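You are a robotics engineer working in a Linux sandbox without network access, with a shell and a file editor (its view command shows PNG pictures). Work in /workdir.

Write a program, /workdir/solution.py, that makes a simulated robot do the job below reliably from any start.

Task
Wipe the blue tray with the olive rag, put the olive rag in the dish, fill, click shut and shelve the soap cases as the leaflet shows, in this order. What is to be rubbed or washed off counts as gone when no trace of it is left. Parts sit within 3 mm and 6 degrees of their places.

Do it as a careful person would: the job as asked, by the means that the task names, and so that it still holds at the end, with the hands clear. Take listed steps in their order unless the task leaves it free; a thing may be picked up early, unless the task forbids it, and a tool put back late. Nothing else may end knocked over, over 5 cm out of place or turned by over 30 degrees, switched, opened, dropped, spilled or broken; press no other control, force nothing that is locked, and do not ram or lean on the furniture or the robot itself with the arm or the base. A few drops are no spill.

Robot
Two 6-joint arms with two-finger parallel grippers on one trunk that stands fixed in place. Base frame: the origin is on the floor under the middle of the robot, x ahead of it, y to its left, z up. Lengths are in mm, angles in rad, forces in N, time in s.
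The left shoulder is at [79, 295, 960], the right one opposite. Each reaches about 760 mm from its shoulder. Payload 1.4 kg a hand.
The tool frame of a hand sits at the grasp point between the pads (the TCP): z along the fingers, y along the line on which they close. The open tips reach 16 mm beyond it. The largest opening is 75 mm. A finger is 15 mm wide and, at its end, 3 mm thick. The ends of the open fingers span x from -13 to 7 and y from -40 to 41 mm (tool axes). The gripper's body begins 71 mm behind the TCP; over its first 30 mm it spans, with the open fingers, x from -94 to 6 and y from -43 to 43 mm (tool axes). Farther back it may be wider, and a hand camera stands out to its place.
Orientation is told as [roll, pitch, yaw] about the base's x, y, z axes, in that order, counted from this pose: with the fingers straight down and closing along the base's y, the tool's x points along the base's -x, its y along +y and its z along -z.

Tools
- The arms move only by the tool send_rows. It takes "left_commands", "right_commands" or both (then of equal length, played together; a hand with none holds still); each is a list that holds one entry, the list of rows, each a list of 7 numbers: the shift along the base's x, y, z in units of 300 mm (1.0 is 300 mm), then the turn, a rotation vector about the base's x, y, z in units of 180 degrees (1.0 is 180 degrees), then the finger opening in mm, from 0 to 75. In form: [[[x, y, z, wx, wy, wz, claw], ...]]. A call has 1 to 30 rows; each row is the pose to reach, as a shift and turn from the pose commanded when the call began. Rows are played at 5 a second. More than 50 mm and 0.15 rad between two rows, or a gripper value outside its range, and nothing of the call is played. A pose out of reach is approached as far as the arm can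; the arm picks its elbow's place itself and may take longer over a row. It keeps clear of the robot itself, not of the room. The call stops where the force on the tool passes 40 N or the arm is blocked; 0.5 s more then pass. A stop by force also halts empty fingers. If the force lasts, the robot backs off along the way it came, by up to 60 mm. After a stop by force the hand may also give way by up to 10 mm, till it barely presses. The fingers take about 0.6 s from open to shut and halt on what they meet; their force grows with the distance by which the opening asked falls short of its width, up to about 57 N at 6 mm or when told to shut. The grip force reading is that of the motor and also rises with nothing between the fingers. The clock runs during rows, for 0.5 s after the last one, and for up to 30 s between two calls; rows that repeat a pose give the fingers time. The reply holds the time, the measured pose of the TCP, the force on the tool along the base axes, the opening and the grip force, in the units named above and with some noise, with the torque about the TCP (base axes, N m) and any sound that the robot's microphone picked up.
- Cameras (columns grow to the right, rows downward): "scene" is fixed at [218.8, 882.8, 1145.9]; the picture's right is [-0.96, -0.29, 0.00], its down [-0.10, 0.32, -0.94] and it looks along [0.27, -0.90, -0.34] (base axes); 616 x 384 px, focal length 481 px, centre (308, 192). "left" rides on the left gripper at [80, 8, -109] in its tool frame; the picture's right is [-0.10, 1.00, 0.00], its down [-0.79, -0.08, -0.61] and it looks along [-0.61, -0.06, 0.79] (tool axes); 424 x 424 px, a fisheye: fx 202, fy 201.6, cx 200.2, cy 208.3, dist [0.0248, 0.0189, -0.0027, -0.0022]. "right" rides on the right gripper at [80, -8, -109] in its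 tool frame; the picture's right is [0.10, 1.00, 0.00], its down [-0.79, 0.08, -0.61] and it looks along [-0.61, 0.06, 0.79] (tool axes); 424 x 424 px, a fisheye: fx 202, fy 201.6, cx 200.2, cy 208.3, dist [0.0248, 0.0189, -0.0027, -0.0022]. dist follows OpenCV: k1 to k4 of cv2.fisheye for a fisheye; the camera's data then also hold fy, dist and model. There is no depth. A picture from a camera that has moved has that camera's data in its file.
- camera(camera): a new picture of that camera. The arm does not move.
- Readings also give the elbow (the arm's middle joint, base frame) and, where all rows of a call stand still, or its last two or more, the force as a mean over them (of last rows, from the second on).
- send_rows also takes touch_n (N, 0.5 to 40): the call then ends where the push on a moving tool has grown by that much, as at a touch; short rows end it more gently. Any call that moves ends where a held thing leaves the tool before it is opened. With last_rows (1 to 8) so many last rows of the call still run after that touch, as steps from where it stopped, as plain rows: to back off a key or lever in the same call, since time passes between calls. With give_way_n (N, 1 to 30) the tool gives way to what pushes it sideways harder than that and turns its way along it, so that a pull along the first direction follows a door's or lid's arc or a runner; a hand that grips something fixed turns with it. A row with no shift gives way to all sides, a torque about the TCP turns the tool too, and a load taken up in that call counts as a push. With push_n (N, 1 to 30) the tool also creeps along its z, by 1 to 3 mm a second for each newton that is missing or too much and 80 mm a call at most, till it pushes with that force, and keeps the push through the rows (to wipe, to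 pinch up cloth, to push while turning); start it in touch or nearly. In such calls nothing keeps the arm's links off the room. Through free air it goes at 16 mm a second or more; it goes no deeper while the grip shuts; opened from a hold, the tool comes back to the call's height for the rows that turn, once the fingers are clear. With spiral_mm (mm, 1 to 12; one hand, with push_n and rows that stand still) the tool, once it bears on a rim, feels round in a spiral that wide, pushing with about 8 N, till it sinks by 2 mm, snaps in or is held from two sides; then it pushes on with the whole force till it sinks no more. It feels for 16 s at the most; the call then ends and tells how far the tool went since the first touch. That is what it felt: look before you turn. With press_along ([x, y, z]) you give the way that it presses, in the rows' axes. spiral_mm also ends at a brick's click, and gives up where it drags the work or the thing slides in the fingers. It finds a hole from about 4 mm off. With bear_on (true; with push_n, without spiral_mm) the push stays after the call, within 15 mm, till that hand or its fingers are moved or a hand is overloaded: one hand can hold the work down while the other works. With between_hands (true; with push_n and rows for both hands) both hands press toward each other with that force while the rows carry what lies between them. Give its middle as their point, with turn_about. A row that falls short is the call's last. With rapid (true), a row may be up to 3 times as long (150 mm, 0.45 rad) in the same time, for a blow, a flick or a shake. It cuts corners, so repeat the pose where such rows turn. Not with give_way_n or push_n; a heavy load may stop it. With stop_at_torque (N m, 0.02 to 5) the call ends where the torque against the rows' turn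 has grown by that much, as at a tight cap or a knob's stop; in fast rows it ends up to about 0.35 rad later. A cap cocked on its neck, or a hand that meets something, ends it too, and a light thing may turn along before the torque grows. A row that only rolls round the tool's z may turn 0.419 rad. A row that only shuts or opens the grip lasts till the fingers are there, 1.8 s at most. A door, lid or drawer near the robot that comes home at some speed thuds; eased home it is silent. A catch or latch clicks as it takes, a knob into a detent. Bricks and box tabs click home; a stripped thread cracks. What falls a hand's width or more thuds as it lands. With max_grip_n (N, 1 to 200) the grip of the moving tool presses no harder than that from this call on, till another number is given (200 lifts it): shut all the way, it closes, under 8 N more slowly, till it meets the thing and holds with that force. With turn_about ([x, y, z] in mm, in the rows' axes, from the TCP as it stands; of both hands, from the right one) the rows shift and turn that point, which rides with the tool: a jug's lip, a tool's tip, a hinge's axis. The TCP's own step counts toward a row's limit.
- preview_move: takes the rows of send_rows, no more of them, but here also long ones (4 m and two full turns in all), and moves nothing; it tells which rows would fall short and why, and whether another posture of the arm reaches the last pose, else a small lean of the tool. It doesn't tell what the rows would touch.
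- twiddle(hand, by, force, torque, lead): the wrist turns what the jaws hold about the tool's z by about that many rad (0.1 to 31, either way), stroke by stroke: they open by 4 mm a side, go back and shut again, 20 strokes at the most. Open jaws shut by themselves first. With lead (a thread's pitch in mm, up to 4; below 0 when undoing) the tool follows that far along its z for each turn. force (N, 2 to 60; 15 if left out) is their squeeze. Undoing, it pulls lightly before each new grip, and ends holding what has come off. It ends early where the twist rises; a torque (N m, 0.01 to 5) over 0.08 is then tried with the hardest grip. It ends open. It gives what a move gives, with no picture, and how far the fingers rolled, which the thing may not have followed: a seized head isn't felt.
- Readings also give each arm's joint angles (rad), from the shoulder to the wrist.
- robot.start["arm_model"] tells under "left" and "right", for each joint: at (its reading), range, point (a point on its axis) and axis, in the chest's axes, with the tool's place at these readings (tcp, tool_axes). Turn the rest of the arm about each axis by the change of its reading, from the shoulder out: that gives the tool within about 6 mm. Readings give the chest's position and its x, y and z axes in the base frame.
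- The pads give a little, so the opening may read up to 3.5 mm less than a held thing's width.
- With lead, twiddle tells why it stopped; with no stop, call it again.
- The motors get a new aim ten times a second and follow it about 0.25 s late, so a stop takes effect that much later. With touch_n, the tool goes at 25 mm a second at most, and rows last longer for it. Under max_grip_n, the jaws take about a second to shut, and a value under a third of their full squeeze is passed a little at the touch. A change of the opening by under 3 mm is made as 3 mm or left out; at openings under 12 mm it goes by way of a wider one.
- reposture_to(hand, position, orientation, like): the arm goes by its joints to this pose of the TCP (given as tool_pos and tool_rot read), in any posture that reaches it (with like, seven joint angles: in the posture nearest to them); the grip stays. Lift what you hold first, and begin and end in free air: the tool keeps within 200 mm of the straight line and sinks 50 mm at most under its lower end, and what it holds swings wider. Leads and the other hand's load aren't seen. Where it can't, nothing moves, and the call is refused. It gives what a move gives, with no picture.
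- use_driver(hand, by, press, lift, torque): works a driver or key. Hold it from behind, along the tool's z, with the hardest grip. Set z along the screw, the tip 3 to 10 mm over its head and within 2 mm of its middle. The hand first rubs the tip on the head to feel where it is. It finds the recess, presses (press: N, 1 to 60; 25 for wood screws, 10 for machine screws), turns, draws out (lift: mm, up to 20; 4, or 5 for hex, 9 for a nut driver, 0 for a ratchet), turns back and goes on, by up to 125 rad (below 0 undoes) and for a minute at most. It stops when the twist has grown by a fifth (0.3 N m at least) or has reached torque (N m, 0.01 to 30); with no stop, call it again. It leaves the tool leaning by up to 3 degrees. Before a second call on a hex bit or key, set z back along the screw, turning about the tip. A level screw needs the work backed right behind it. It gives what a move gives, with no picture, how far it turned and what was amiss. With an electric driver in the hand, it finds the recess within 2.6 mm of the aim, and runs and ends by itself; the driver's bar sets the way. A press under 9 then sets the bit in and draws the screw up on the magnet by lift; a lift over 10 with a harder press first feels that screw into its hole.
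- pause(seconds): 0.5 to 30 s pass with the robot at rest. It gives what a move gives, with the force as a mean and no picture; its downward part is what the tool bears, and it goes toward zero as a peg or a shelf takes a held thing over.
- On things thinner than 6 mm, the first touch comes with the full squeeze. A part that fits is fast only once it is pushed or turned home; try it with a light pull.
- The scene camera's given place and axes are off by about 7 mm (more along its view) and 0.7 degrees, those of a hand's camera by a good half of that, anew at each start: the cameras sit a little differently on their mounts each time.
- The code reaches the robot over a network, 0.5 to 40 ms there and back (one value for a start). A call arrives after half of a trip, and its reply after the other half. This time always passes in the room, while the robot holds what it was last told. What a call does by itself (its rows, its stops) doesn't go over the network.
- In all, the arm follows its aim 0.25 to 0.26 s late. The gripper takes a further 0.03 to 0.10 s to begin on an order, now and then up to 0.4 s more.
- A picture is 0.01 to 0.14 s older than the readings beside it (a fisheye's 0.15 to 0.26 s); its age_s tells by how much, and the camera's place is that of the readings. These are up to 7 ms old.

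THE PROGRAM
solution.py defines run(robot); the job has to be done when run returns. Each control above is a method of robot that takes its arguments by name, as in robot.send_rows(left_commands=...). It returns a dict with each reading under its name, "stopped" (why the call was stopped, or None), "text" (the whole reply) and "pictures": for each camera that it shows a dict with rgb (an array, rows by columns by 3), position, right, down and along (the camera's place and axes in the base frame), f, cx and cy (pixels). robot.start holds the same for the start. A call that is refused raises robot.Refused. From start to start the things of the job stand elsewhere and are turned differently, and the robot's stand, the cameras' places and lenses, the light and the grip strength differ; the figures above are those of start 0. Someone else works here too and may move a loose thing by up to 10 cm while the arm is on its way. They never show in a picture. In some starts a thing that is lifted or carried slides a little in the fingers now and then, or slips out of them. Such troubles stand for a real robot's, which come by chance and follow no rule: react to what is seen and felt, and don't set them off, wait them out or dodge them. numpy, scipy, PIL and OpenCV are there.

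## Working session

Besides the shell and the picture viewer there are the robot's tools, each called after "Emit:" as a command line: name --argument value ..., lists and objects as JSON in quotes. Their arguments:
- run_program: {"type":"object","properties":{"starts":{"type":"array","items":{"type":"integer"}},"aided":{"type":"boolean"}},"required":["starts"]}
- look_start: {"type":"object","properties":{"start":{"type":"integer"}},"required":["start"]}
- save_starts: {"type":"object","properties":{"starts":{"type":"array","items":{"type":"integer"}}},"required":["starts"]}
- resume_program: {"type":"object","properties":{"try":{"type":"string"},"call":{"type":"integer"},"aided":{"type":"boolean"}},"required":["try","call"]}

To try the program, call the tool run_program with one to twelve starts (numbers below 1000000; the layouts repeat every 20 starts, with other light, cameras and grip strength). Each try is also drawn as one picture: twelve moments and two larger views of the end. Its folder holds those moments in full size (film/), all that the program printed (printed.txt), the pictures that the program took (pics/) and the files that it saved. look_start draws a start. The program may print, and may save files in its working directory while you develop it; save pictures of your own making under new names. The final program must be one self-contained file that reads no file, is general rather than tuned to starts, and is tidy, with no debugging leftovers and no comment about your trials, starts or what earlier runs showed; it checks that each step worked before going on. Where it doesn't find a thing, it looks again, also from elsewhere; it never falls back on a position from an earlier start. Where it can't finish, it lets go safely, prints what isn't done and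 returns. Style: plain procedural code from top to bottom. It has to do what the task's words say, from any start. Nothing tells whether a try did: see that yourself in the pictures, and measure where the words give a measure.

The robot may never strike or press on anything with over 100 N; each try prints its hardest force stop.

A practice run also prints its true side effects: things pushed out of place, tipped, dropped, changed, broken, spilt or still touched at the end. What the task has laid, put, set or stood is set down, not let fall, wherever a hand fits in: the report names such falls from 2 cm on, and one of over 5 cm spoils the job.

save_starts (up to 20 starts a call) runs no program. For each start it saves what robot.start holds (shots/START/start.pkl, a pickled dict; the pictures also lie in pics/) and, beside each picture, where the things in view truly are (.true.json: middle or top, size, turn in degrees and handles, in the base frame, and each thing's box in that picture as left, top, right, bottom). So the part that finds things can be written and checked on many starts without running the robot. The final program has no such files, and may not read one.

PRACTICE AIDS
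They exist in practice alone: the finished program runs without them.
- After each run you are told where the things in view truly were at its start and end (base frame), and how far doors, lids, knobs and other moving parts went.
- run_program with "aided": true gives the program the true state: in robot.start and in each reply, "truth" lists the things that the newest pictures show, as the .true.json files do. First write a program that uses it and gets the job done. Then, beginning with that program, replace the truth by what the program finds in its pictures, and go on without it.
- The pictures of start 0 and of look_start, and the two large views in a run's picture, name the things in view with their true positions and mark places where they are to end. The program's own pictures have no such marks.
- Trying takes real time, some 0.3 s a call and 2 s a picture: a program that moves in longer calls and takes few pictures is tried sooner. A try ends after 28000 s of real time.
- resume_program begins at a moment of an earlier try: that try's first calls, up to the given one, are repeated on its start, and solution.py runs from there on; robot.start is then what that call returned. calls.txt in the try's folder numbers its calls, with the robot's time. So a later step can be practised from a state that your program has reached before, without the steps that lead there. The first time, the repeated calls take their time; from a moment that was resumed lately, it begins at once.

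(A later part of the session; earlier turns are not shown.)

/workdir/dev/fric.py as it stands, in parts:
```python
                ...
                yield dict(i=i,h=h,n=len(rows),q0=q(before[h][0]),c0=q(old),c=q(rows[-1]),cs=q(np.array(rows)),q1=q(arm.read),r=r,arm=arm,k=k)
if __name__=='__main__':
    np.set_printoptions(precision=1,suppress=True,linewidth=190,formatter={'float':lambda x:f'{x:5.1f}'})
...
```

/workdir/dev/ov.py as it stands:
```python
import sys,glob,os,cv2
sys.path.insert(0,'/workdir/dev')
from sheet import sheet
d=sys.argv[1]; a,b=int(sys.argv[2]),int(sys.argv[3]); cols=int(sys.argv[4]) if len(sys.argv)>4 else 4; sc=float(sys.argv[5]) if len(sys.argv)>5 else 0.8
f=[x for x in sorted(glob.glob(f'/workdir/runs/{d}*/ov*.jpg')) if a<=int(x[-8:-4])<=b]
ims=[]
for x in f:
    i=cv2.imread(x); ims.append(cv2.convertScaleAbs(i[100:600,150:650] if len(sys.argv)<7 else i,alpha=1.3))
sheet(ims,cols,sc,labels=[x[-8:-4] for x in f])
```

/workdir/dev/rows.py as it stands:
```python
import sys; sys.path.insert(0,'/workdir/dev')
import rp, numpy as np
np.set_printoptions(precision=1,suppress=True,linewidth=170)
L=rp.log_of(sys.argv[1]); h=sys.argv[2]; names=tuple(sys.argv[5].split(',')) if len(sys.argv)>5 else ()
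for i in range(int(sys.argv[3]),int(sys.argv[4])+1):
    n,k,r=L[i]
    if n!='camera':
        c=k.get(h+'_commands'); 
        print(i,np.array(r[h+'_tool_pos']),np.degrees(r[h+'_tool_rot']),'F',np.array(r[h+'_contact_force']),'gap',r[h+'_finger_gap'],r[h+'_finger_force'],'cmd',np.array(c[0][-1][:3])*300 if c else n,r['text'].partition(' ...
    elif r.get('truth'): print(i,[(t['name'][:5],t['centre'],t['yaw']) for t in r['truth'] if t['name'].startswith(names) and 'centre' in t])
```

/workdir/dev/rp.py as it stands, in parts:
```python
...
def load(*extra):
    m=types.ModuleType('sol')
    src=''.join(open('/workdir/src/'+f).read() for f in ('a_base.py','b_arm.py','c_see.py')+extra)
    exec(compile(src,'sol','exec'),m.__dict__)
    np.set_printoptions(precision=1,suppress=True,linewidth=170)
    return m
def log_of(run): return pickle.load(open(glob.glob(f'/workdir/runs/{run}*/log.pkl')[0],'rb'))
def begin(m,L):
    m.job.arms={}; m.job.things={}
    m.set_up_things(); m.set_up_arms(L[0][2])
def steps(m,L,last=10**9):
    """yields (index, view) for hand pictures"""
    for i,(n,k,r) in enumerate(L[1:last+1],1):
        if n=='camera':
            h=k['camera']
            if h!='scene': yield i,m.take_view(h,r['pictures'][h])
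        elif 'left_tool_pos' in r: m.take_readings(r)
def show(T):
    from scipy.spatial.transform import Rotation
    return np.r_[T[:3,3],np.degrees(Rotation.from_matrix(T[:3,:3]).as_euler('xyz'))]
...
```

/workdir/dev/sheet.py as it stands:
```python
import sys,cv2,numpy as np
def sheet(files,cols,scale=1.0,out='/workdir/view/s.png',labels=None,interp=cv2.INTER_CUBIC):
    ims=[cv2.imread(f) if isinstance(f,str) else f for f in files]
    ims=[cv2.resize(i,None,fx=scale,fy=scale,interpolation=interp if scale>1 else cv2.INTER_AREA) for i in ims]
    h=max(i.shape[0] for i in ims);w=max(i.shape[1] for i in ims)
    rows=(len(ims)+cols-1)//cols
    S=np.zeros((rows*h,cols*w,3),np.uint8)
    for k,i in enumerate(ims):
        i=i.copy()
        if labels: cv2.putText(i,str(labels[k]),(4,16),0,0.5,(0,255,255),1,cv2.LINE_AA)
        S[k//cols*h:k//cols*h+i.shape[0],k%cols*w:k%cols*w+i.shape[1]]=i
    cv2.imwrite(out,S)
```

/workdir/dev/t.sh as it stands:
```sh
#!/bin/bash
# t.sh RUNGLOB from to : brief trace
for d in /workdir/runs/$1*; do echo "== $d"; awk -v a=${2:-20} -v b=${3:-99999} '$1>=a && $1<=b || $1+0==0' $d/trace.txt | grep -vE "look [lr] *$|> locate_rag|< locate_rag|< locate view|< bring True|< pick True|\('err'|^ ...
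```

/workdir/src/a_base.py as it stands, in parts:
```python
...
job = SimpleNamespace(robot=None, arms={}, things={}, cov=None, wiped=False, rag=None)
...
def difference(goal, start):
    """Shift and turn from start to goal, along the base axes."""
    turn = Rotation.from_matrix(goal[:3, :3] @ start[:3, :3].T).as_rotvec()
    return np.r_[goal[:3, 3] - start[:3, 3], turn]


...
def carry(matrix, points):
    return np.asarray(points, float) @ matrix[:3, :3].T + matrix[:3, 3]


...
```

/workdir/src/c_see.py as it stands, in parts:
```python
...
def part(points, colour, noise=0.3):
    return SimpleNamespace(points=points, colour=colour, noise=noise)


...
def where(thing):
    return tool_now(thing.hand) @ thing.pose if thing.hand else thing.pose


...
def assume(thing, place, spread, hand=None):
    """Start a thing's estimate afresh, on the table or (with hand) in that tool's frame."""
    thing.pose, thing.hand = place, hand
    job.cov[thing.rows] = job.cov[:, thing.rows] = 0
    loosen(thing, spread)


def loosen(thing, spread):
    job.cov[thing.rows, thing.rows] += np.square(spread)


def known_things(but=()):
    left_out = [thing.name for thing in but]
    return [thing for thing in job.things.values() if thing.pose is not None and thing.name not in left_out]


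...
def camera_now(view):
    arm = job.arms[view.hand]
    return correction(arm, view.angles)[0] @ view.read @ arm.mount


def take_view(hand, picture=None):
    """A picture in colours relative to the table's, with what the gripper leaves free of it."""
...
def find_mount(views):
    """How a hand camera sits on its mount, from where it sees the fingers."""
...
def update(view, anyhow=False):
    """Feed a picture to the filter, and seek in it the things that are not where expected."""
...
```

Emit:
run_program --starts '[0,1,2]' --aided true

```text
start 0: the program ran to its end; ended at 712 s after 606 calls; force stops 0; side effects: none; picture: runs/014_start0/film.png
truly, at the start (base frame, mm): olive rag middle [446.0, 371.0, 745.0], its own corners [[513.0, 446.0, 742.0], [503.0, 298.0, 745.0], [470.0, 293.0, 741.0], [499.0, 435.0, 756.0]], 54% lying open; blue tray middle [434.0, 10.0, 748.0], turned -113.0 degrees; dish top [653.0, 313.0, 744.0], turned -111.0 degrees; white guest soap middle [545.0, -314.0, 750.0], turned -77.0 degrees; pink tray middle [492.0, 117.0, 748.0], turned -125.0 degrees; yellow guest soap middle [555.0, -438.0, 750.0], turned -80.0 degrees; green tray middle [474.0, 217.0, 748.0], turned -81.0 degrees; purple guest soap middle [633.0, -234.0, 750.0], turned -68.0 degrees; patterned lid middle [405.0, -124.0, 752.0], turned -85.0 degrees; patterned lid middle [435.0, -215.0, 752.0], turned -98.0 degrees; patterned lid middle [417.0, -332.0, 752.0], turned -58.0 degrees; enamel dish middle [653.0, 313.0, 754.0], turned -111.0 degrees
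truly, at the end (base frame, mm): olive rag middle [666.0, 307.0, 751.0], its own corners [[749.0, 359.0, 746.0], [708.0, 232.0, 753.0], [680.0, 233.0, 745.0], [732.0, 354.0, 754.0]], 52% lying open; blue tray middle [606.0, 101.0, 784.0], turned -91.0 degrees; dish top [653.0, 313.0, 744.0], turned -111.0 degrees; pink tray middle [605.0, -5.0, 784.0], turned -90.0 degrees; green tray middle [603.0, -109.0, 784.0], turned -90.0 degrees; patterned lid middle [606.0, 101.0, 798.0], turned -90.0 degrees; patterned lid middle [605.0, -5.0, 798.0], turned -90.0 degrees; patterned lid middle [603.0, -109.0, 798.0], turned -90.0 degrees; enamel dish middle [653.0, 313.0, 754.0], turned -111.0 degrees
  return _methods._mean(a, axis=axis, dtype=dtype,
  ret = ret.dtype.type(ret / rcount)
The job is done.

start 1: the program ran to its end; ended at 712 s after 644 calls; force stops 0; side effects: none; picture: runs/014_start1/film.png
truly, at the start (base frame, mm): olive rag middle [423.0, 409.0, 745.0], its own corners [[486.0, 488.0, 742.0], [485.0, 340.0, 745.0], [452.0, 333.0, 741.0], [473.0, 476.0, 756.0]], 54% lying open; blue tray middle [454.0, 15.0, 748.0], turned -78.0 degrees; dish top [633.0, 404.0, 744.0], turned -101.0 degrees; white guest soap middle [558.0, -254.0, 750.0], turned -71.0 degrees; pink tray middle [460.0, 157.0, 748.0], turned -95.0 degrees; yellow guest soap middle [634.0, -328.0, 750.0], turned -116.0 degrees; green tray middle [398.0, 266.0, 748.0], turned -93.0 degrees; purple guest soap middle [679.0, -237.0, 750.0], turned -55.0 degrees; patterned lid middle [452.0, -78.0, 752.0], turned -79.0 degrees; patterned lid middle [411.0, -197.0, 752.0], turned -100.0 degrees; patterned lid middle [483.0, -357.0, 752.0], turned -99.0 degrees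; enamel dish middle [633.0, 404.0, 754.0], turned -101.0 degrees
truly, at the end (base frame, mm): olive rag middle [645.0, 403.0, 751.0], its own corners [[721.0, 469.0, 746.0], [694.0, 342.0, 763.0], [667.0, 329.0, 746.0], [705.0, 459.0, 754.0]], 53% lying open; blue tray middle [596.0, 149.0, 784.0], turned -88.0 degrees; dish top [633.0, 404.0, 744.0], turned -101.0 degrees; pink tray middle [601.0, 45.0, 784.0], turned -87.0 degrees; green tray middle [605.0, -60.0, 784.0], turned -87.0 degrees; patterned lid middle [596.0, 149.0, 798.0], turned -87.0 degrees; patterned lid middle [601.0, 45.0, 798.0], turned -87.0 degrees; patterned lid middle [605.0, -60.0, 798.0], turned -86.0 degrees; enamel dish middle [633.0, 404.0, 754.0], turned -101.0 degrees
The job is done.

start 2: the program ran to its end; ended at 307 s after 243 calls; force stops 0; side effects: none; picture: runs/014_start2/film.png
truly, at the start (base frame, mm): olive rag middle [440.0, 357.0, 745.0], its own corners [[508.0, 432.0, 742.0], [497.0, 285.0, 745.0], [464.0, 280.0, 741.0], [493.0, 422.0, 756.0]], 54% lying open; blue tray middle [415.0, -54.0, 748.0], turned -85.0 degrees; dish top [642.0, 324.0, 744.0], turned -75.0 degrees; white guest soap middle [512.0, -326.0, 750.0], turned -62.0 degrees; pink tray middle [432.0, 107.0, 748.0], turned -103.0 degrees; yellow guest soap middle [603.0, -386.0, 750.0], turned -119.0 degrees; green tray middle [394.0, 195.0, 748.0], turned -94.0 degrees; purple guest soap middle [712.0, -242.0, 750.0], turned -111.0 degrees; patterned lid middle [536.0, -226.0, 752.0], turned -107.0 degrees; patterned lid middle [412.0, -191.0, 752.0], turned -102.0 degrees; patterned lid middle [401.0, -355.0, 752.0], turned -110.0 degrees
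truly, at the end (base frame, mm): olive rag middle [652.0, 321.0, 751.0], its own corners [[712.0, 374.0, 776.0], [702.0, 248.0, 750.0], [670.0, 248.0, 746.0], [709.0, 376.0, 760.0]], 50% lying open; blue tray middle [422.0, -53.0, 748.0], turned -97.0 degrees; dish top [642.0, 324.0, 744.0], turned -75.0 degrees; white guest soap middle [424.0, -54.0, 753.0], turned -97.0 degrees; pink tray middle [383.0, 86.0, 748.0], turned -30.0 degrees; yellow guest soap middle [383.0, 87.0, 753.0], turned -29.0 degrees; green tray middle [461.0, 46.0, 748.0], turned -30.0 degrees; purple guest soap middle [712.0, -242.0, 750.0], turned -111.0 degrees; patterned lid middle [536.0, -226.0, 752.0], turned -107.0 degrees; patterned lid middle [412.0, -191.0, 752.0], turned -102.0 degrees; patterned lid middle [401.0, -355.0, 752.0], turned -110.0 degrees; enamel dish middle [642.0, 324.0, 754.0], turned -75.0 degrees
Stopped: no grip takes the purple soap to its place. Not done: fill the green case; click the blue case shut; click the pink case shut; click the green case shut; shelve the blue case; shelve the pink case; shelve the green case.
```

```bash
cd /workdir && cat > dev/dig.py <<'E'
import sys,glob,re,numpy as np
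def nums(s): return [float(x) for x in re.findall(r'-?\d+\.?\d*(?:e-?\d+)?',s)]
f=lambda v:','.join(f'{x:.1f}' for x in v)
for pat in sys.argv[1:]:
  for d in sorted(glob.glob(f'/workdir/runs/{pat}*'),key=lambda d:(d.split('_')[0],int(re.findall(r'\d+$',d)[0]))):
    T=open(d+'/trace.txt').read().split('\n'); out=[]; 
    for l in T:
        n=l[:5].strip(); b=l[5:].strip()
        if re.match(r'> (fill|click_shut|shelve) ',b): out.append('|'+b.split()[1][:2].upper()+b.split()[2][0])
        elif b.startswith('< residue'): out.append('res'+b.split()[-1])
        elif b.startswith('> take_rag'): out.append('rag')
        elif b.startswith('> pick'): m=re.search(r'pick (\w)\w* (\w)\w* \[(\w)\w* tilt (\d+)',b); out.append(f'{m[1]}{m[2]}:{m[3].upper()}{m[4]}')
        elif b.startswith('< pick False'): out.append(f'MISS@{n}')
        elif b.startswith('< bring False'): out.append(f'DROP@{n}')
        elif b.startswith('TRUE soap'): v=nums(b); out.append('s('+f(v[:2])+')' if v[2]>751 else 's-')
        elif b.startswith('< lid_gap'): out.append('g'+b.split()[-1][:-1])
        elif b.startswith('LID vs') and '-l' in sys.argv: v=nums(b); out.append('('+f([v[0],v[1],v[4]])+')')
        elif b.startswith('< snaps False'): out.append(f'NOSNAP@{n}')
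        elif 'heard: snap' in b: v=nums(b); out.append(f'!{max(v[-1],v[-4]):.0f}N')
        elif b.startswith('REPLY') or b.startswith('REFUSED'): out.append(f'<{n} {b[6:70]}>')
        elif b.startswith('SHELF'): v=nums(b); out.append('h('+f(v[:2])+')')
        elif re.match(r'> (follow|put_aside|drag|make_room|nudge|right_up|flip)',b): out.append(b.split()[1].upper()+'@'+n)
        elif 'JUMP' in b and n.isdigit() and int(n)>60:
            for m in re.finditer(r'([a-z]+ ?[a-z0-9]*):\[([^\]]*)\]',b.split('JUMP')[1]):
                v=nums(m[2])
                if np.hypot(v[0],v[1])>12 or abs(v[4])>4 or m[1]=='shelf': out.append(f'J@{n}:{m[1].strip()[:7]}({v[0]:.0f},{v[1]:.0f},{v[2]:.0f},p{v[4]:.0f})')
        elif 'Error' in l: out.append(l)
        elif b.startswith('cpu'): out.append(f'end@{n} cpu{nums(b)[0]:.0f}')
    print(d.split('/')[-1],' '.join(out))
E
python3 dev/dig.py 014 -l
```

```text
014_start0 rag res0 |FIb ws:R10 s(1.9,-1.1) ws:L10 s(0.8,0.5) |FIp pt:L10 ys:R15 s(0.0,-0.0) |FIg gt:L10 gt:R30 ps:R25 s(-2.6,-1.5) ps:R10 s(0.4,1.4) |CLb l3:R10 FOLLOW@324 PUT_ASIDE@327 DROP@335 l3:L10 g1.3 (-0.1,0.2,-0.1) !14N |CLp l2:R15 g1.0 (0.5,-0.2,-0.4) !14N |CLg l1:R10 g2.2 (-0.4,-1.0,0.2) !16N |SHb bt:L30 h(0.4,-2.0) bt:L30 h(1.1,-0.6) |SHp pt:R40 h(0.5,-0.9) |SHg gt:R30 h(-1.2,0.0) end@606 cpu46
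014_start1 rag res0 |FIb ws:R10 s(2.0,2.0) ws:L10 s(1.0,0.0) |FIp pt:L10 ys:R30 s(0.5,0.9) |FIg gt:L10 ps:R40 s(0.7,-3.5) ps:L10 s(0.0,-1.4) |CLb l1:R10 g1.4 (0.0,0.1,-0.2) !14N |CLp l2:R10 g5.1 (1.6,0.4,1.2) g1.1 (0.7,0.1,0.2) !17N |CLg l3:R30 g0.9 (0.1,0.1,0.0) !14N |SHb bt:L25 J@441:shelf(-5,4,-0,p0) J@441:dish(-13,12,-0,p0) J@443:dish(18,-17,0,p-0) FOLLOW@443 J@445:shelf(5,-4,0,p-0) h(-0.8,0.0) |SHp pt:L35 h(0.8,1.1) pt:L35 h(-0.4,1.1) |SHg gt:R35 h(-1.8,0.8) gt:R35 h(-1.0,1.0) end@644 cpu47
014_start2 rag res0 |FIb ws:R10 s(3.1,-0.6) ws:R10 s(2.1,-0.7) |FIp pt:L10 ys:R20 s(-2.4,2.1) ys:L10 s(0.9,0.5) |FIg gt:L10 end@243 cpu24
```

```bash
cd /workdir && grep -hE "vs goal|TRUE" runs/014_start*/trace.txt | grep -B2 TRUE | grep -v '^--' | sed 's/  */ /g' | cut -c1-120; dev/t.sh 014_start0 318 336; dev/t.sh 014_start1 432 450; python3 dev/ov.py 014_start1 436 446 4 0.47 full
```

```text
 98 vs goal [ 0.3 -0.6 7.4 -0.3 0.1 0.2] hover 9.2 gap 37.8
 103 lies at [438.2 5.1 742.6 -0. -0. -33. ] vs goal [ 0.7 -1.2 -0.2]
 107 TRUE soap in tray [ 1.9 -1.1] 753.0 0.0 seen [ 1.4 -0.7]
 130 vs goal [-0.2 0.7 3.9 0.2 0.3 0.1] hover 3.3 gap 37.5
 135 lies at [438. 6.9 742.7 -0. -0. -33.2] vs goal [-0.2 0.1 -0.4]
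 137 TRUE soap in tray [0.8 0.5] 753.0 0.0 seen [0.3 0. ]
 191 vs goal [ 0.3 -0.7 5. -0.2 0.4 -0.3] hover 5.1 gap 37.2
 196 lies at [386. 99.5 742.6 -0. 0. 30.6] vs goal [-0.1 0.6 0.4]
 200 TRUE soap in tray [ 0. -0.] 753.0 0.0 seen [0.2 1. ]
 278 vs goal [-0.4 -0.2 9.8 0.2 0.6 0.2] hover 10.1 gap 37.5
 283 lies at [ 496.9 -394.7 742.6 0. -0. 57.1] vs goal [-1.7 -0.7 -3. ]
 285 TRUE soap in tray [-2.6 -1.5] 753.0 -3.0 seen [-2.5 -0.2]
 305 vs goal [-0.2 0.6 1.8 0.3 0.2 0.1] hover 1.5 gap 37.5
 310 lies at [ 496.6 -391.4 742.6 -0. 0. 59.1] vs goal [ 0.2 1.2 -1.2]
 312 TRUE soap in tray [0.4 1.4] 753.0 0.0 seen [0.2 1.3]
 100 vs goal [ 0.2 0.6 4.8 -0.1 0.3 0. ] hover 7.6 gap 37.5
 105 lies at [464.6 17.4 742.6 -0. -0. -0.6] vs goal [ 0.4 0.3 -2. ]
 109 TRUE soap in tray [2. 2.] 753.0 -1.0 seen [1.8 2.3]
 132 vs goal [-0.6 0.2 0.3 0.1 0.2 0.1] hover 2.0 gap 37.4
 137 lies at [463. 17.2 742.7 0. -0. 0.2] vs goal [-0.4 0.2 0.2]
 139 TRUE soap in tray [1. 0.] 753.0 1.0 seen [0.4 0.5]
 186 vs goal [-0.4 0.4 6.3 0.4 0.5 0.1] hover 6.4 gap 37.2
 191 lies at [383.8 84. 742.6 -0. 0. 31.8] vs goal [0. 0.8 1.8]
 195 TRUE soap in tray [0.5 0.9] 753.0 1.0 seen [-0.1 1.1]
 254 vs goal [-0.4 -1.4 7.3 -0.5 0.1 -0.2] hover 6.8 gap 37.1
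 259 lies at [386.4 192.4 742.6 0. 0. 45.1] vs goal [-1.1 -2.4 0.4]
 263 TRUE soap in tray [ 0.7 -3.5] 753.0 1.0 seen [ 0.1 -2.3]
 281 vs goal [-0.8 -0.4 2.8 -0.2 0.6 0.1] hover 2.9 gap 37.6
 286 lies at [385.1 194.8 742.6 -0. -0. 46.1] vs goal [-1.1 -1.2 1.3]
 288 TRUE soap in tray [ 0. -1.4] 753.0 1.0 seen [-0.3 -0.8]
 91 vs goal [ 0.3 0.5 5.3 -0.1 -0.2 0.3] hover 6.3 gap 37.4
 96 lies at [427.9 -55.9 742.6 -0. -0. -5.9] vs goal [1. 0.3 1.7]
 98 TRUE soap in tray [ 3.1 -0.6] 753.0 2.0 seen [ 2.2 -0.3]
 116 vs goal [-0.7 -0.2 1.4 -0.1 0.3 -0.2] hover 1.5 gap 37.3
 121 lies at [426. -55.9 742.7 -0. -0. -7.5] vs goal [-0.1 -0.3 -0.1]
 123 TRUE soap in tray [ 2.1 -0.7] 753.0 0.0 seen [ 0.7 -0.6]
 180 vs goal [-0.7 0.7 5.1 -0.1 0. 0.1] hover 7.3 gap 37.4
 185 lies at [384.6 82.3 742.6 -0. 0. 61. ] vs goal [-2.2 0.9 1.1]
 189 TRUE soap in tray [-2.4 2.1] 753.0 0.0 seen [-2.5 1.6]
 208 vs goal [-0.3 0.3 1.1 0.2 -0.1 -0. ] hover 2.9 gap 37.4
 213 lies at [386.1 85.8 742.6 -0. 0. 60.4] vs goal [-0.1 0.7 0.4]
 216 TRUE soap in tray [0.9 0.5] 753.0 1.0 seen [1. 1.4]
== /workdir/runs/014_start0
 322 > press_home lid 3 [right tilt 10 x -2 cost 0 head 5>-33] blue tray
 322 > bring lid 3 [right tilt 10 x -2 cost 0 head 5>-33] blue tray 11
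 324 look r lid3:0.87 LOST blue tray 
 324 > follow lid 3 [right tilt 10 x -2 cost 0 head 5>-33] blue tray 11
 326 look r lid3:0.94 LOST blue tray 
 327 > put_aside lid 3
 330 > let_go lid 3 [385. -60. 740. 0. 0. -34.4]
 335 lies at [384.1 -59.8 740. 0. 0. -34.1] vs goal [-0.9 -0.3 0.3]
 335 < follow False
 335 < bring False
 335 > pick lid 3 [left tilt 10 x -2 cost 0 head -34>-32]
== /workdir/runs/014_start1
 436 > bring blue tray [left tilt 25 x -4 cost 31 head 1>3] shelf 5.00
 441 look l bluet:0.94 JUMP shelf:[-4.9 3.5 -0. 0. 0. 0.2] dish:[-13.1 12.5 -0. 0. 0. 0.6]
 443 look l bluet:0.86 LOST shelf JUMP dish:[ 18.2 -16.9 0. -0. -0. 0.5]
 443 > follow blue tray [left tilt 25 x -4 cost 31 head 1>3] shelf 5.00
 445 look l bluet:0.97 JUMP shelf:[ 5.3 -3.8 0. -0. -0. -0.3]
 445 > bring blue tray [left tilt 25 x -4 cost 31 head 1>3] shelf 5.00
```

View /workdir/view/s.png

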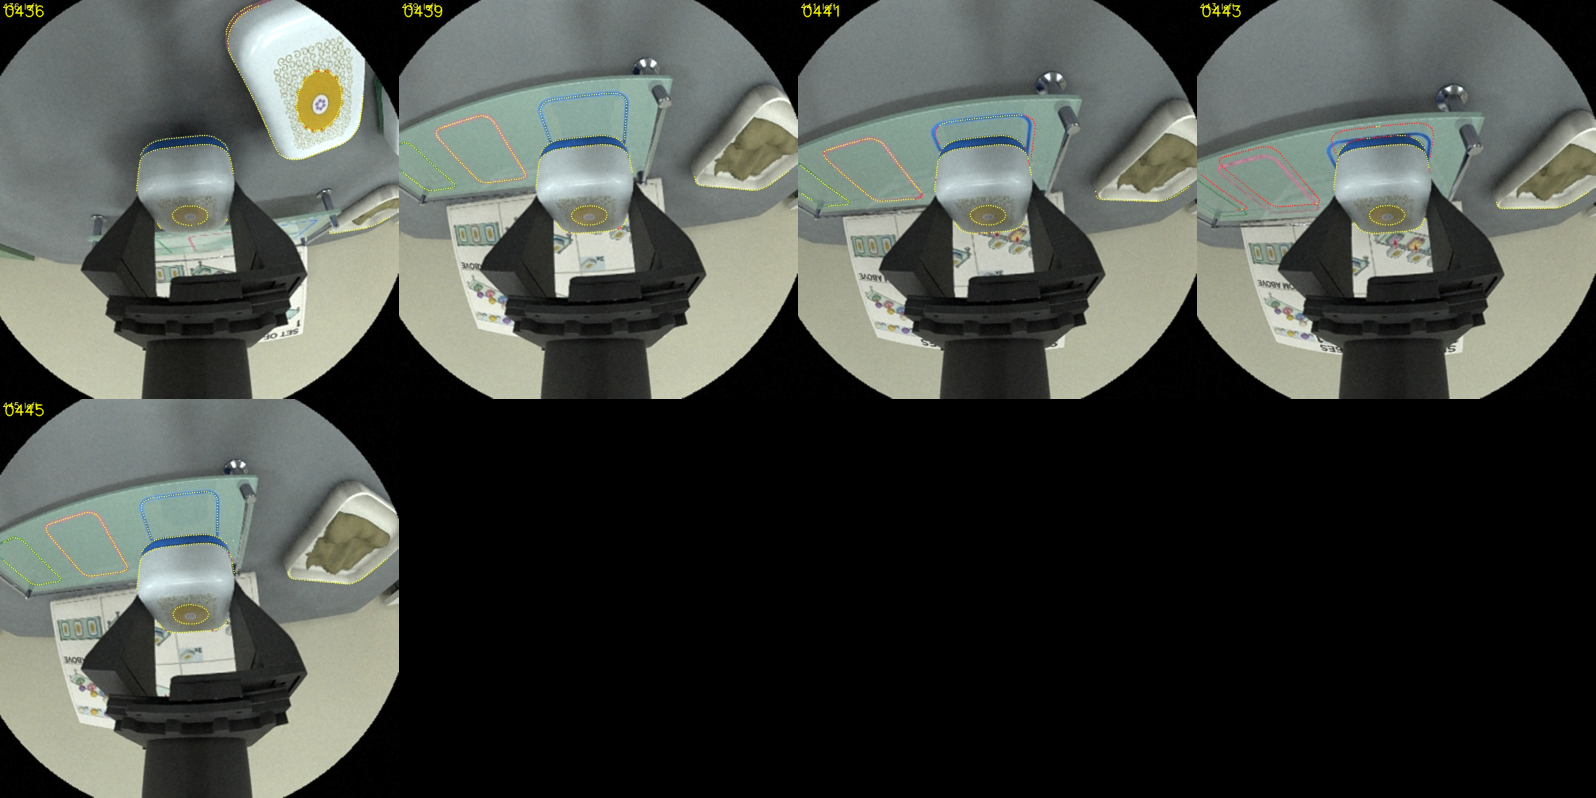

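```bash
cd /workdir && python3 - <<'E'
import sys; sys.path.insert(0,'dev')
import rp,numpy as np,pickle
m=rp.load()
L=rp.log_of('014_start1'); rp.begin(m,L); ref={}
D=[]
for i,v in rp.steps(m,L):
    ref.setdefault(v.hand,v.in_tool)
    d=m.difference(v.in_tool,ref[v.hand])*[1,1,1,1000,1000,1000]; D.append(d)
    if np.abs(d).max()>3 or 436<=i<=445: print(i,d,v.lens['age_s'])
print(np.std(D,0))
S=pickle.load(open('runs/014_start1/states.pkl','rb'))
for s in S:
    if 436<=s[0]<=455: print(s[0],rp.show(s[3]),rp.show(s[4]['shelf'][0])[[0,1,5]],rp.show(s[4]['blue tray'][0]),{k[:6]:round(float(x),2) for k,x in s[5].items()})
E
python3 dev/rows.py 014_start1 left 436 447 blue
```

```text
436 [ 0.1  0.   0.3 -0.5 -0.1 -0.1] 0.216
439 [-0.4 -0.2  0.  -0.5  1.4 -0.3] 0.211
441 [0.5 0.3 0.1 0.1 1.1 0.1] 0.214
443 [ 0.3  0.1  0.1 -0.7 -0.3 -0.3] 0.226
445 [-0.1 -0.5  0.1 -0.6 -0.6 -0.2] 0.212
[0.2 0.2 0.2 0.9 0.7 0.7]
436 [ 454.6   19.6  777.9  179.4   24.3 -179.5] [606.2  45.1   3.2] [459.6  19.8 757.3   0.6   0.6   0.9] {'blue t': 1.0, 'pink t': 0.96, 'dish': 1.0}
439 [ 593.5  148.5  833.8 -179.7   24.3 -176.9] [606.2  45.3   3.3] [598.6 148.6 813.2  -0.    1.    3.2] {'blue t': 0.98, 'shelf': 1.0, 'dish': 1.0}
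441 [ 589.8  150.2  806.9 -179.3   24.7 -176.6] [601.1  48.5   3.5] [594.6 150.4 785.8  -0.5   0.5   3.2] {'blue t': 0.94, 'shelf': 0.85, 'dish': 0.98}
443 [ 588.1  151.6  800.8 -179.5   24.8 -176.6] [601.   48.5   3.5] [593.  151.9 779.9  -0.2   0.2   3.3] {'blue t': 0.86, 'dish': 1.0}
445 [ 584.4  152.2  850.8  179.7   23.8 -177.1] [606.5  45.    3.2] [589.1 152.6 830.5   0.6   1.1   3.2] {'blue t': 0.97, 'shelf': 1.0, 'dish': 1.0}
447 [ 595.7  148.2  838.6 -179.3   25.4 -176.7] [606.7  45.3   3.3] [601.1 148.3 818.3  -0.3  -0.6   3.2] {'blue t': 0.98, 'shelf': 1.0, 'dish': 1.0}
449 [ 591.2  150.3  805.5 -179.9   24.  -176.9] [606.7  45.4   3.3] [596.  150.5 784.9   0.2   1.    3.2] {'blue t': 1.0, 'shelf': 1.0, 'dish': 1.0}
451 [ 592.   150.2  798.  -179.8   24.5 -176.8] [606.7  45.4   3.3] [597.1 150.4 777.4   0.1   0.5   3.3] {'blue t': 0.99, 'shelf': 1.0, 'dish': 1.0}
436 [('blue ', [456.0, 19.0, 765.0], -90.0)]
437 [445.9  16.3 796.8] [ -0.4 -23.3  -0.2] F [-0.1  0.4 -1.2] gap 55.8 11.7 cmd [-2.6  2.3 16.8] 
438 [591.3 147.6 835.7] [ -1.5 -24.8   2.6] F [-2.2  1.1 -1.4] gap 55.8 11.5 cmd [141.1 135.5  23. ] 
439 [('blue ', [596.0, 147.0, 821.0], -88.0)]
440 [587.8 148.8 805. ] [ -1.3 -25.    2.6] F [ 2.  -1.4 -2. ] gap 55.8 11.4 cmd [ -1.7   2.  -27.1] 
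441 [('blue ', [592.0, 149.0, 789.0], -88.0)]
442 [586.1 150.2 799. ] [ -1.  -25.1   2.6] F [ 1.7 -0.8  1.3] gap 55.8 11.7 cmd [-3.3  2.6 -7.5] 
443 [('blue ', [591.0, 150.0, 784.0], -88.0)]
444 [582.1 150.7 853.3] [ -0.9 -24.3   2.4] F [-0.3 -0.1 -2.1] gap 55.8 11.8 cmd [ 0.1 -3.1 68.3] 
445 [('blue ', [587.0, 151.0, 838.0], -88.0)]
446 [593.2 147.3 840.4] [ -1.9 -25.9   2.8] F [-0.5 -0.2  1.2] gap 55.8 11.3 cmd [  7.6  -2.3 -32.9] 
447 [('blue ', [598.0, 147.0, 826.0], -88.0)]
```

```bash
cd /workdir && cat > dev/bias.py <<'E'
import sys,glob,pickle; sys.path.insert(0,'/workdir/dev')
import numpy as np, collections
np.set_printoptions(precision=2,suppress=True)
H={'tray':8.0,'soap':10.2,'lid':12,'case':8.0}
R=collections.defaultdict(list)
for pat in sys.argv[1:]:
  for d in sorted(glob.glob(f'/workdir/runs/{pat}*')):
    L=pickle.load(open(d+'/log.pkl','rb')); S=pickle.load(open(d+'/states.pkl','rb'))
    for i,h,cam,tool,things,shares,_ in S:
        tr=L[i][2].get('truth') or []; E={}
        for n,(T,hand,kind) in things.items():
            if kind not in H or shares.get(n,0)<0.8: continue
            tn={'soap':n.replace(' soap',' guest soap'),'lid':'patterned lid'}.get(kind,n)
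            c=(T@[0,0,H[kind],1])[:3]
            q=[t for t in tr if t['name']==tn and 'centre' in t and np.linalg.norm(c-t['centre'])<16]
            if q and np.linalg.norm(c-cam[:3,3])<230: E[n]=(c-q[0]['centre'],c,hand,kind)
        for n,(e,c,hand,kind) in E.items():
            u=(c-cam[:3,3])[:2]; u/=np.linalg.norm(u); P=lambda v:[v[:2]@u,v[1]*u[0]-v[0]*u[1]]
            if hand: R[('heldz',kind,n[:1]*(kind=='soap'))].append([e[2],0,0])
            for n2,(e2,c2,hand2,kind2) in E.items():
                if kind2=='tray' and not hand2 and n2!=n and np.linalg.norm((c-c2)[:2])<10 and c[2]-c2[2]<32:
                    R[(kind,n[:1]*(kind=='soap'),'held' if hand else 'laid')].append(P(e-e2)+[e[2]])
for k in sorted(R): A=np.array(R[k]); print(k,len(A),A.mean(0),A.std(0))
E
python3 dev/bias.py 011 013 014; python3 - <<'E'
import sys,pickle,cv2; sys.path.insert(0,'dev')
from sheet import sheet
fs=['014_start0/ov0098','014_start0/ov0103','014_start0/ov0107','014_start2/ov0091','014_start2/ov0096','014_start2/ov0098']
sheet([cv2.convertScaleAbs(cv2.imread('runs/'+f+'.jpg')[170:490,250:570],alpha=1.3) for f in fs],3,1.6,labels=fs)
E
```

```text
('heldz', 'case', '') 65 [0.12 0.   0.  ] [0.87 0.   0.  ]
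('heldz', 'lid', '') 87 [-0.07  0.    0.  ] [0.63 0.   0.  ]
('heldz', 'soap', 'p') 27 [-0.65  0.    0.  ] [0.82 0.   0.  ]
('heldz', 'soap', 'w') 53 [-0.29  0.    0.  ] [0.39 0.   0.  ]
('heldz', 'soap', 'y') 35 [-0.97  0.    0.  ] [0.61 0.   0.  ]
('heldz', 'tray', '') 36 [0.15 0.   0.  ] [0.52 0.   0.  ]
('lid', '', 'held') 40 [-0.92 -0.13  0.06] [0.84 0.49 0.49]
('soap', 'p', 'held') 19 [-0.24  0.26 -0.77] [0.84 0.45 0.53]
('soap', 'p', 'laid') 53 [-0.51  0.12 -0.2 ] [1.14 0.32 0.01]
('soap', 'w', 'held') 38 [-1.35  0.27 -0.3 ] [0.38 0.42 0.39]
('soap', 'w', 'laid') 95 [-1.05 -0.04 -0.14] [1.23 0.41 0.02]
('soap', 'y', 'held') 23 [-0.21 -0.03 -1.11] [0.85 0.42 0.38]
('soap', 'y', 'laid') 105 [-0.7   0.13 -0.19] [0.89 0.46 0.05]
```

View /workdir/view/s.png

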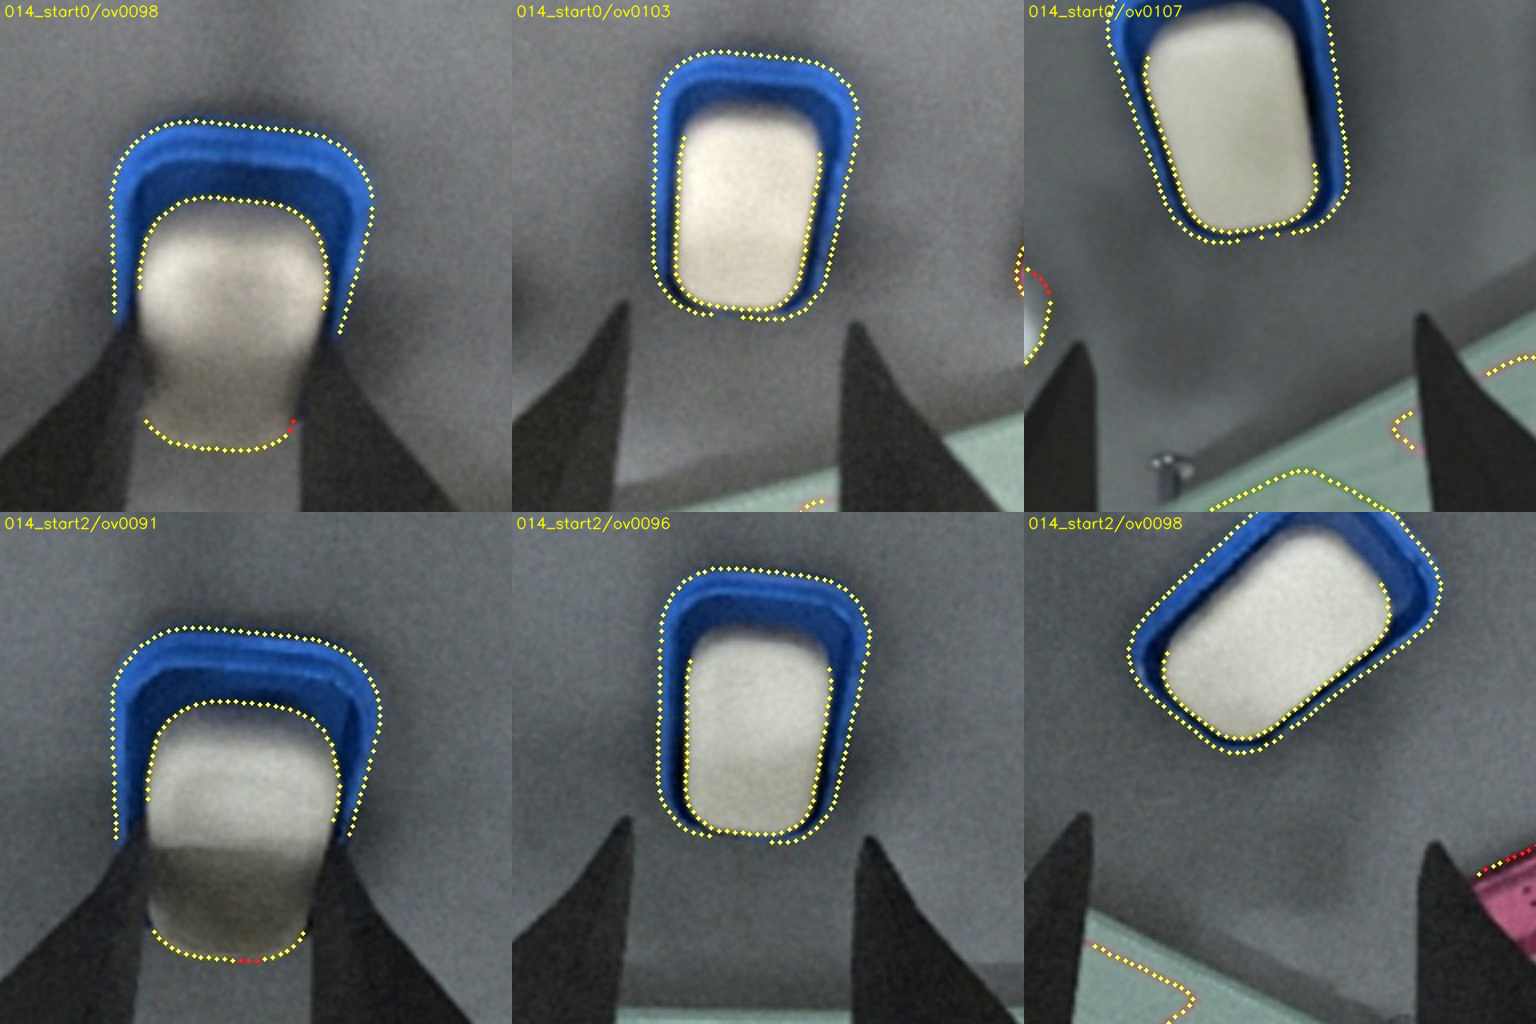

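```bash
cd /workdir && cat > dev/replay.py <<'E'
import sys,glob,pickle,collections; sys.path.insert(0,'/workdir/dev')
import rp,numpy as np
H={'tray':8.0,'soap':10.2,'lid':12,'case':8.0}
def replay(m,d,last=10**9):
    L=pickle.load(open(d+'/log.pkl','rb')); S={s[0]:s for s in pickle.load(open(d+'/states.pkl','rb'))}
    rp.begin(m,L); views={'left':[m.take_view('left',L[0][2]['pictures']['left'])],'right':[]}; prev=None
    for i,v in rp.steps(m,L,last):
        if len(views[v.hand])<(5 if v.hand=='left' else 4): views[v.hand].append(v); m.find_mount(views[v.hand][-3:])
        arms,things,cov,wiped=pickle.loads(S[i][6])[:4]; m.job.wiped=wiped
        for n in list(m.job.things):
            t=m.job.things[n]
            if n not in things: del m.job.things[n]; continue
            q=things[n]
            if q['kind']!=t.kind:
                up=[0,0,m.LID_SEAT]; t.kind,t.hull='case',np.vstack([m.TRAY,m.LID+up]); t.parts=[m.part(m.EMBLEM+up,'yellow',noise=0.5),m.part(m.LID+up,'white'),*t.parts]
            if prev and n in prev[4] and q['pose'] is not None:
                if q['hand']!=prev[4][n][1] or (not q['hand'] and not np.allclose(q['pose'],prev[4][n][0])):
                    m.assume(t,q['pose'],[0.7,0.5,0.7,0.015,0.015,0.015] if q['hand'] else m.NUDGED/2,q['hand'])
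                elif cov[t.rows[0],t.rows[0]]>25 and not q['hand']: m.loosen(t,m.NUDGED)
        m.update(v); prev=S[i]
        yield i,v,L[i][2].get('truth') or []
def bias(m,d,R):
    for i,v,tr in replay(m,d):
        cam=m.camera_now(v); E={}
        for t in m.known_things():
            n,kind=t.name,t.kind
            if kind not in H or v.shares.get(n,0)<0.8: continue
            tn={'soap':n.replace(' soap',' guest soap'),'lid':'patterned lid'}.get(kind,n)
            c=m.carry(m.where(t),[0,0,H[kind]])
            q=[x for x in tr if x['name']==tn and 'centre' in x and np.linalg.norm(c-x['centre'])<16]
            if q and np.linalg.norm(c-cam[:3,3])<230: E[n]=(c-q[0]['centre'],c,t.hand,kind); R[('share',kind,'')].append([v.shares[n],0,0])
        for n,(e,c,hand,kind) in E.items():
            u=(c-cam[:3,3])[:2]; u/=np.linalg.norm(u); P=lambda v:[v[:2]@u,v[1]*u[0]-v[0]*u[1]]
            for n2,(e2,c2,hand2,kind2) in E.items():
                if kind2=='tray' and not hand2 and n2!=n and np.linalg.norm((c-c2)[:2])<10 and c[2]-c2[2]<32:
                    R[(kind,n[:1]*(kind=='soap'),'held' if hand else 'laid')].append(P(e-e2)+[e[2]])
def one(a):
    code,dirs=a; m=rp.load(); exec(code,m.__dict__); R=collections.defaultdict(list)
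    for d in dirs: bias(m,d,R)
    return code+'\n'+' '.join(f"{''.join(k)}:{np.mean(R[k],0)[0]:.2f}±{np.std(R[k],0)[0]:.2f}" if k[0]!='share' else f"{k[1]}={np.mean(R[k],0)[0]:.3f}" for k in sorted(R))
if __name__=='__main__':
    import multiprocessing as mp
    dirs=[d for p in sys.argv[1].split(',') for d in sorted(glob.glob(f'/workdir/runs/{p}*'))]
    with mp.Pool(2) as P:
        for s in P.imap(one,[(c,dirs) for c in sys.argv[2:]]): print(s,flush=True)
E
export OMP_NUM_THREADS=1 OPENBLAS_NUM_THREADS=1; time python3 dev/replay.py 013,014 "pass" "TRAY=solid(44.0,28.1,17.1,fillet(6,-6.8,0)+[(0,8.3),(3.7,15.4)])" "TRAY=solid(44.0,28.1,17.1,fillet(6,-6.8,0)+[(0,8.3),(3.0,15.8)])" "TRAY=solid(44.0,28.1,17.1,fillet(4.6,-5.8,1)+[(0,8.3),(3.7,16.2)])" 2>&1 | grep -v -i warn
```

```text
  return _methods._mean(a, axis=axis, dtype=dtype,
  ret = ret.dtype.type(ret / rcount)
  return _methods._mean(a, axis=axis, dtype=dtype,
  ret = ret.dtype.type(ret / rcount)
pass
lidheld:-0.94±0.88 case=0.956 lid=0.966 soap=0.990 tray=0.971 soappheld:-0.23±0.84 soapplaid:-0.45±1.00 soapwheld:-1.35±0.42 soapwlaid:-1.17±1.38 soapyheld:-0.27±0.91 soapylaid:-0.72±0.91
TRAY=solid(44.0,28.1,17.1,fillet(6,-6.8,0)+[(0,8.3),(3.7,15.4)])
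lidheld:-0.54±0.89 case=0.955 lid=0.965 soap=0.990 tray=0.974 soappheld:0.33±1.01 soapplaid:-0.35±1.06 soapwheld:-1.02±0.41 soapwlaid:-1.09±1.18 soapyheld:0.12±1.01 soapylaid:-1.19±1.69
TRAY=solid(44.0,28.1,17.1,fillet(6,-6.8,0)+[(0,8.3),(3.0,15.8)])
lidheld:-0.68±0.87 case=0.954 lid=0.966 soap=0.989 tray=0.963 soappheld:0.09±0.89 soapplaid:0.12±0.77 soapwheld:-1.11±0.43 soapwlaid:-0.46±1.41 soapyheld:-0.02±0.98 soapylaid:0.23±0.50
TRAY=solid(44.0,28.1,17.1,fillet(4.6,-5.8,1)+[(0,8.3),(3.7,16.2)])
lidheld:-0.54±0.89 case=0.953 lid=0.966 soap=0.990 tray=0.969 soappheld:0.35±1.00 soapplaid:-0.09±1.02 soapwheld:-1.04±0.42 soapwlaid:-0.47±1.32 soapyheld:0.10±1.04 soapylaid:-0.04±0.65
real	4m50.354s
user	8m36.862s
sys	0m6.489s
```

```bash
cd /workdir && python3 dev/rows.py 014_start0 right 320 327 blue,white | grep "\[(" ; python3 dev/ov.py 014_start0 322 335 4 0.47 full
```

```text
322 [('blue ', [437.0, 6.0, 748.0], -123.0), ('white', [438.0, 6.0, 753.0], -123.0)]
324 [('blue ', [437.0, 6.0, 748.0], -123.0), ('white', [438.0, 6.0, 753.0], -123.0)]
326 [('blue ', [437.0, 6.0, 748.0], -123.0), ('white', [438.0, 6.0, 753.0], -123.0)]
327 [('blue ', [437.0, 6.0, 748.0], -123.0), ('white', [438.0, 6.0, 753.0], -123.0)]
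```

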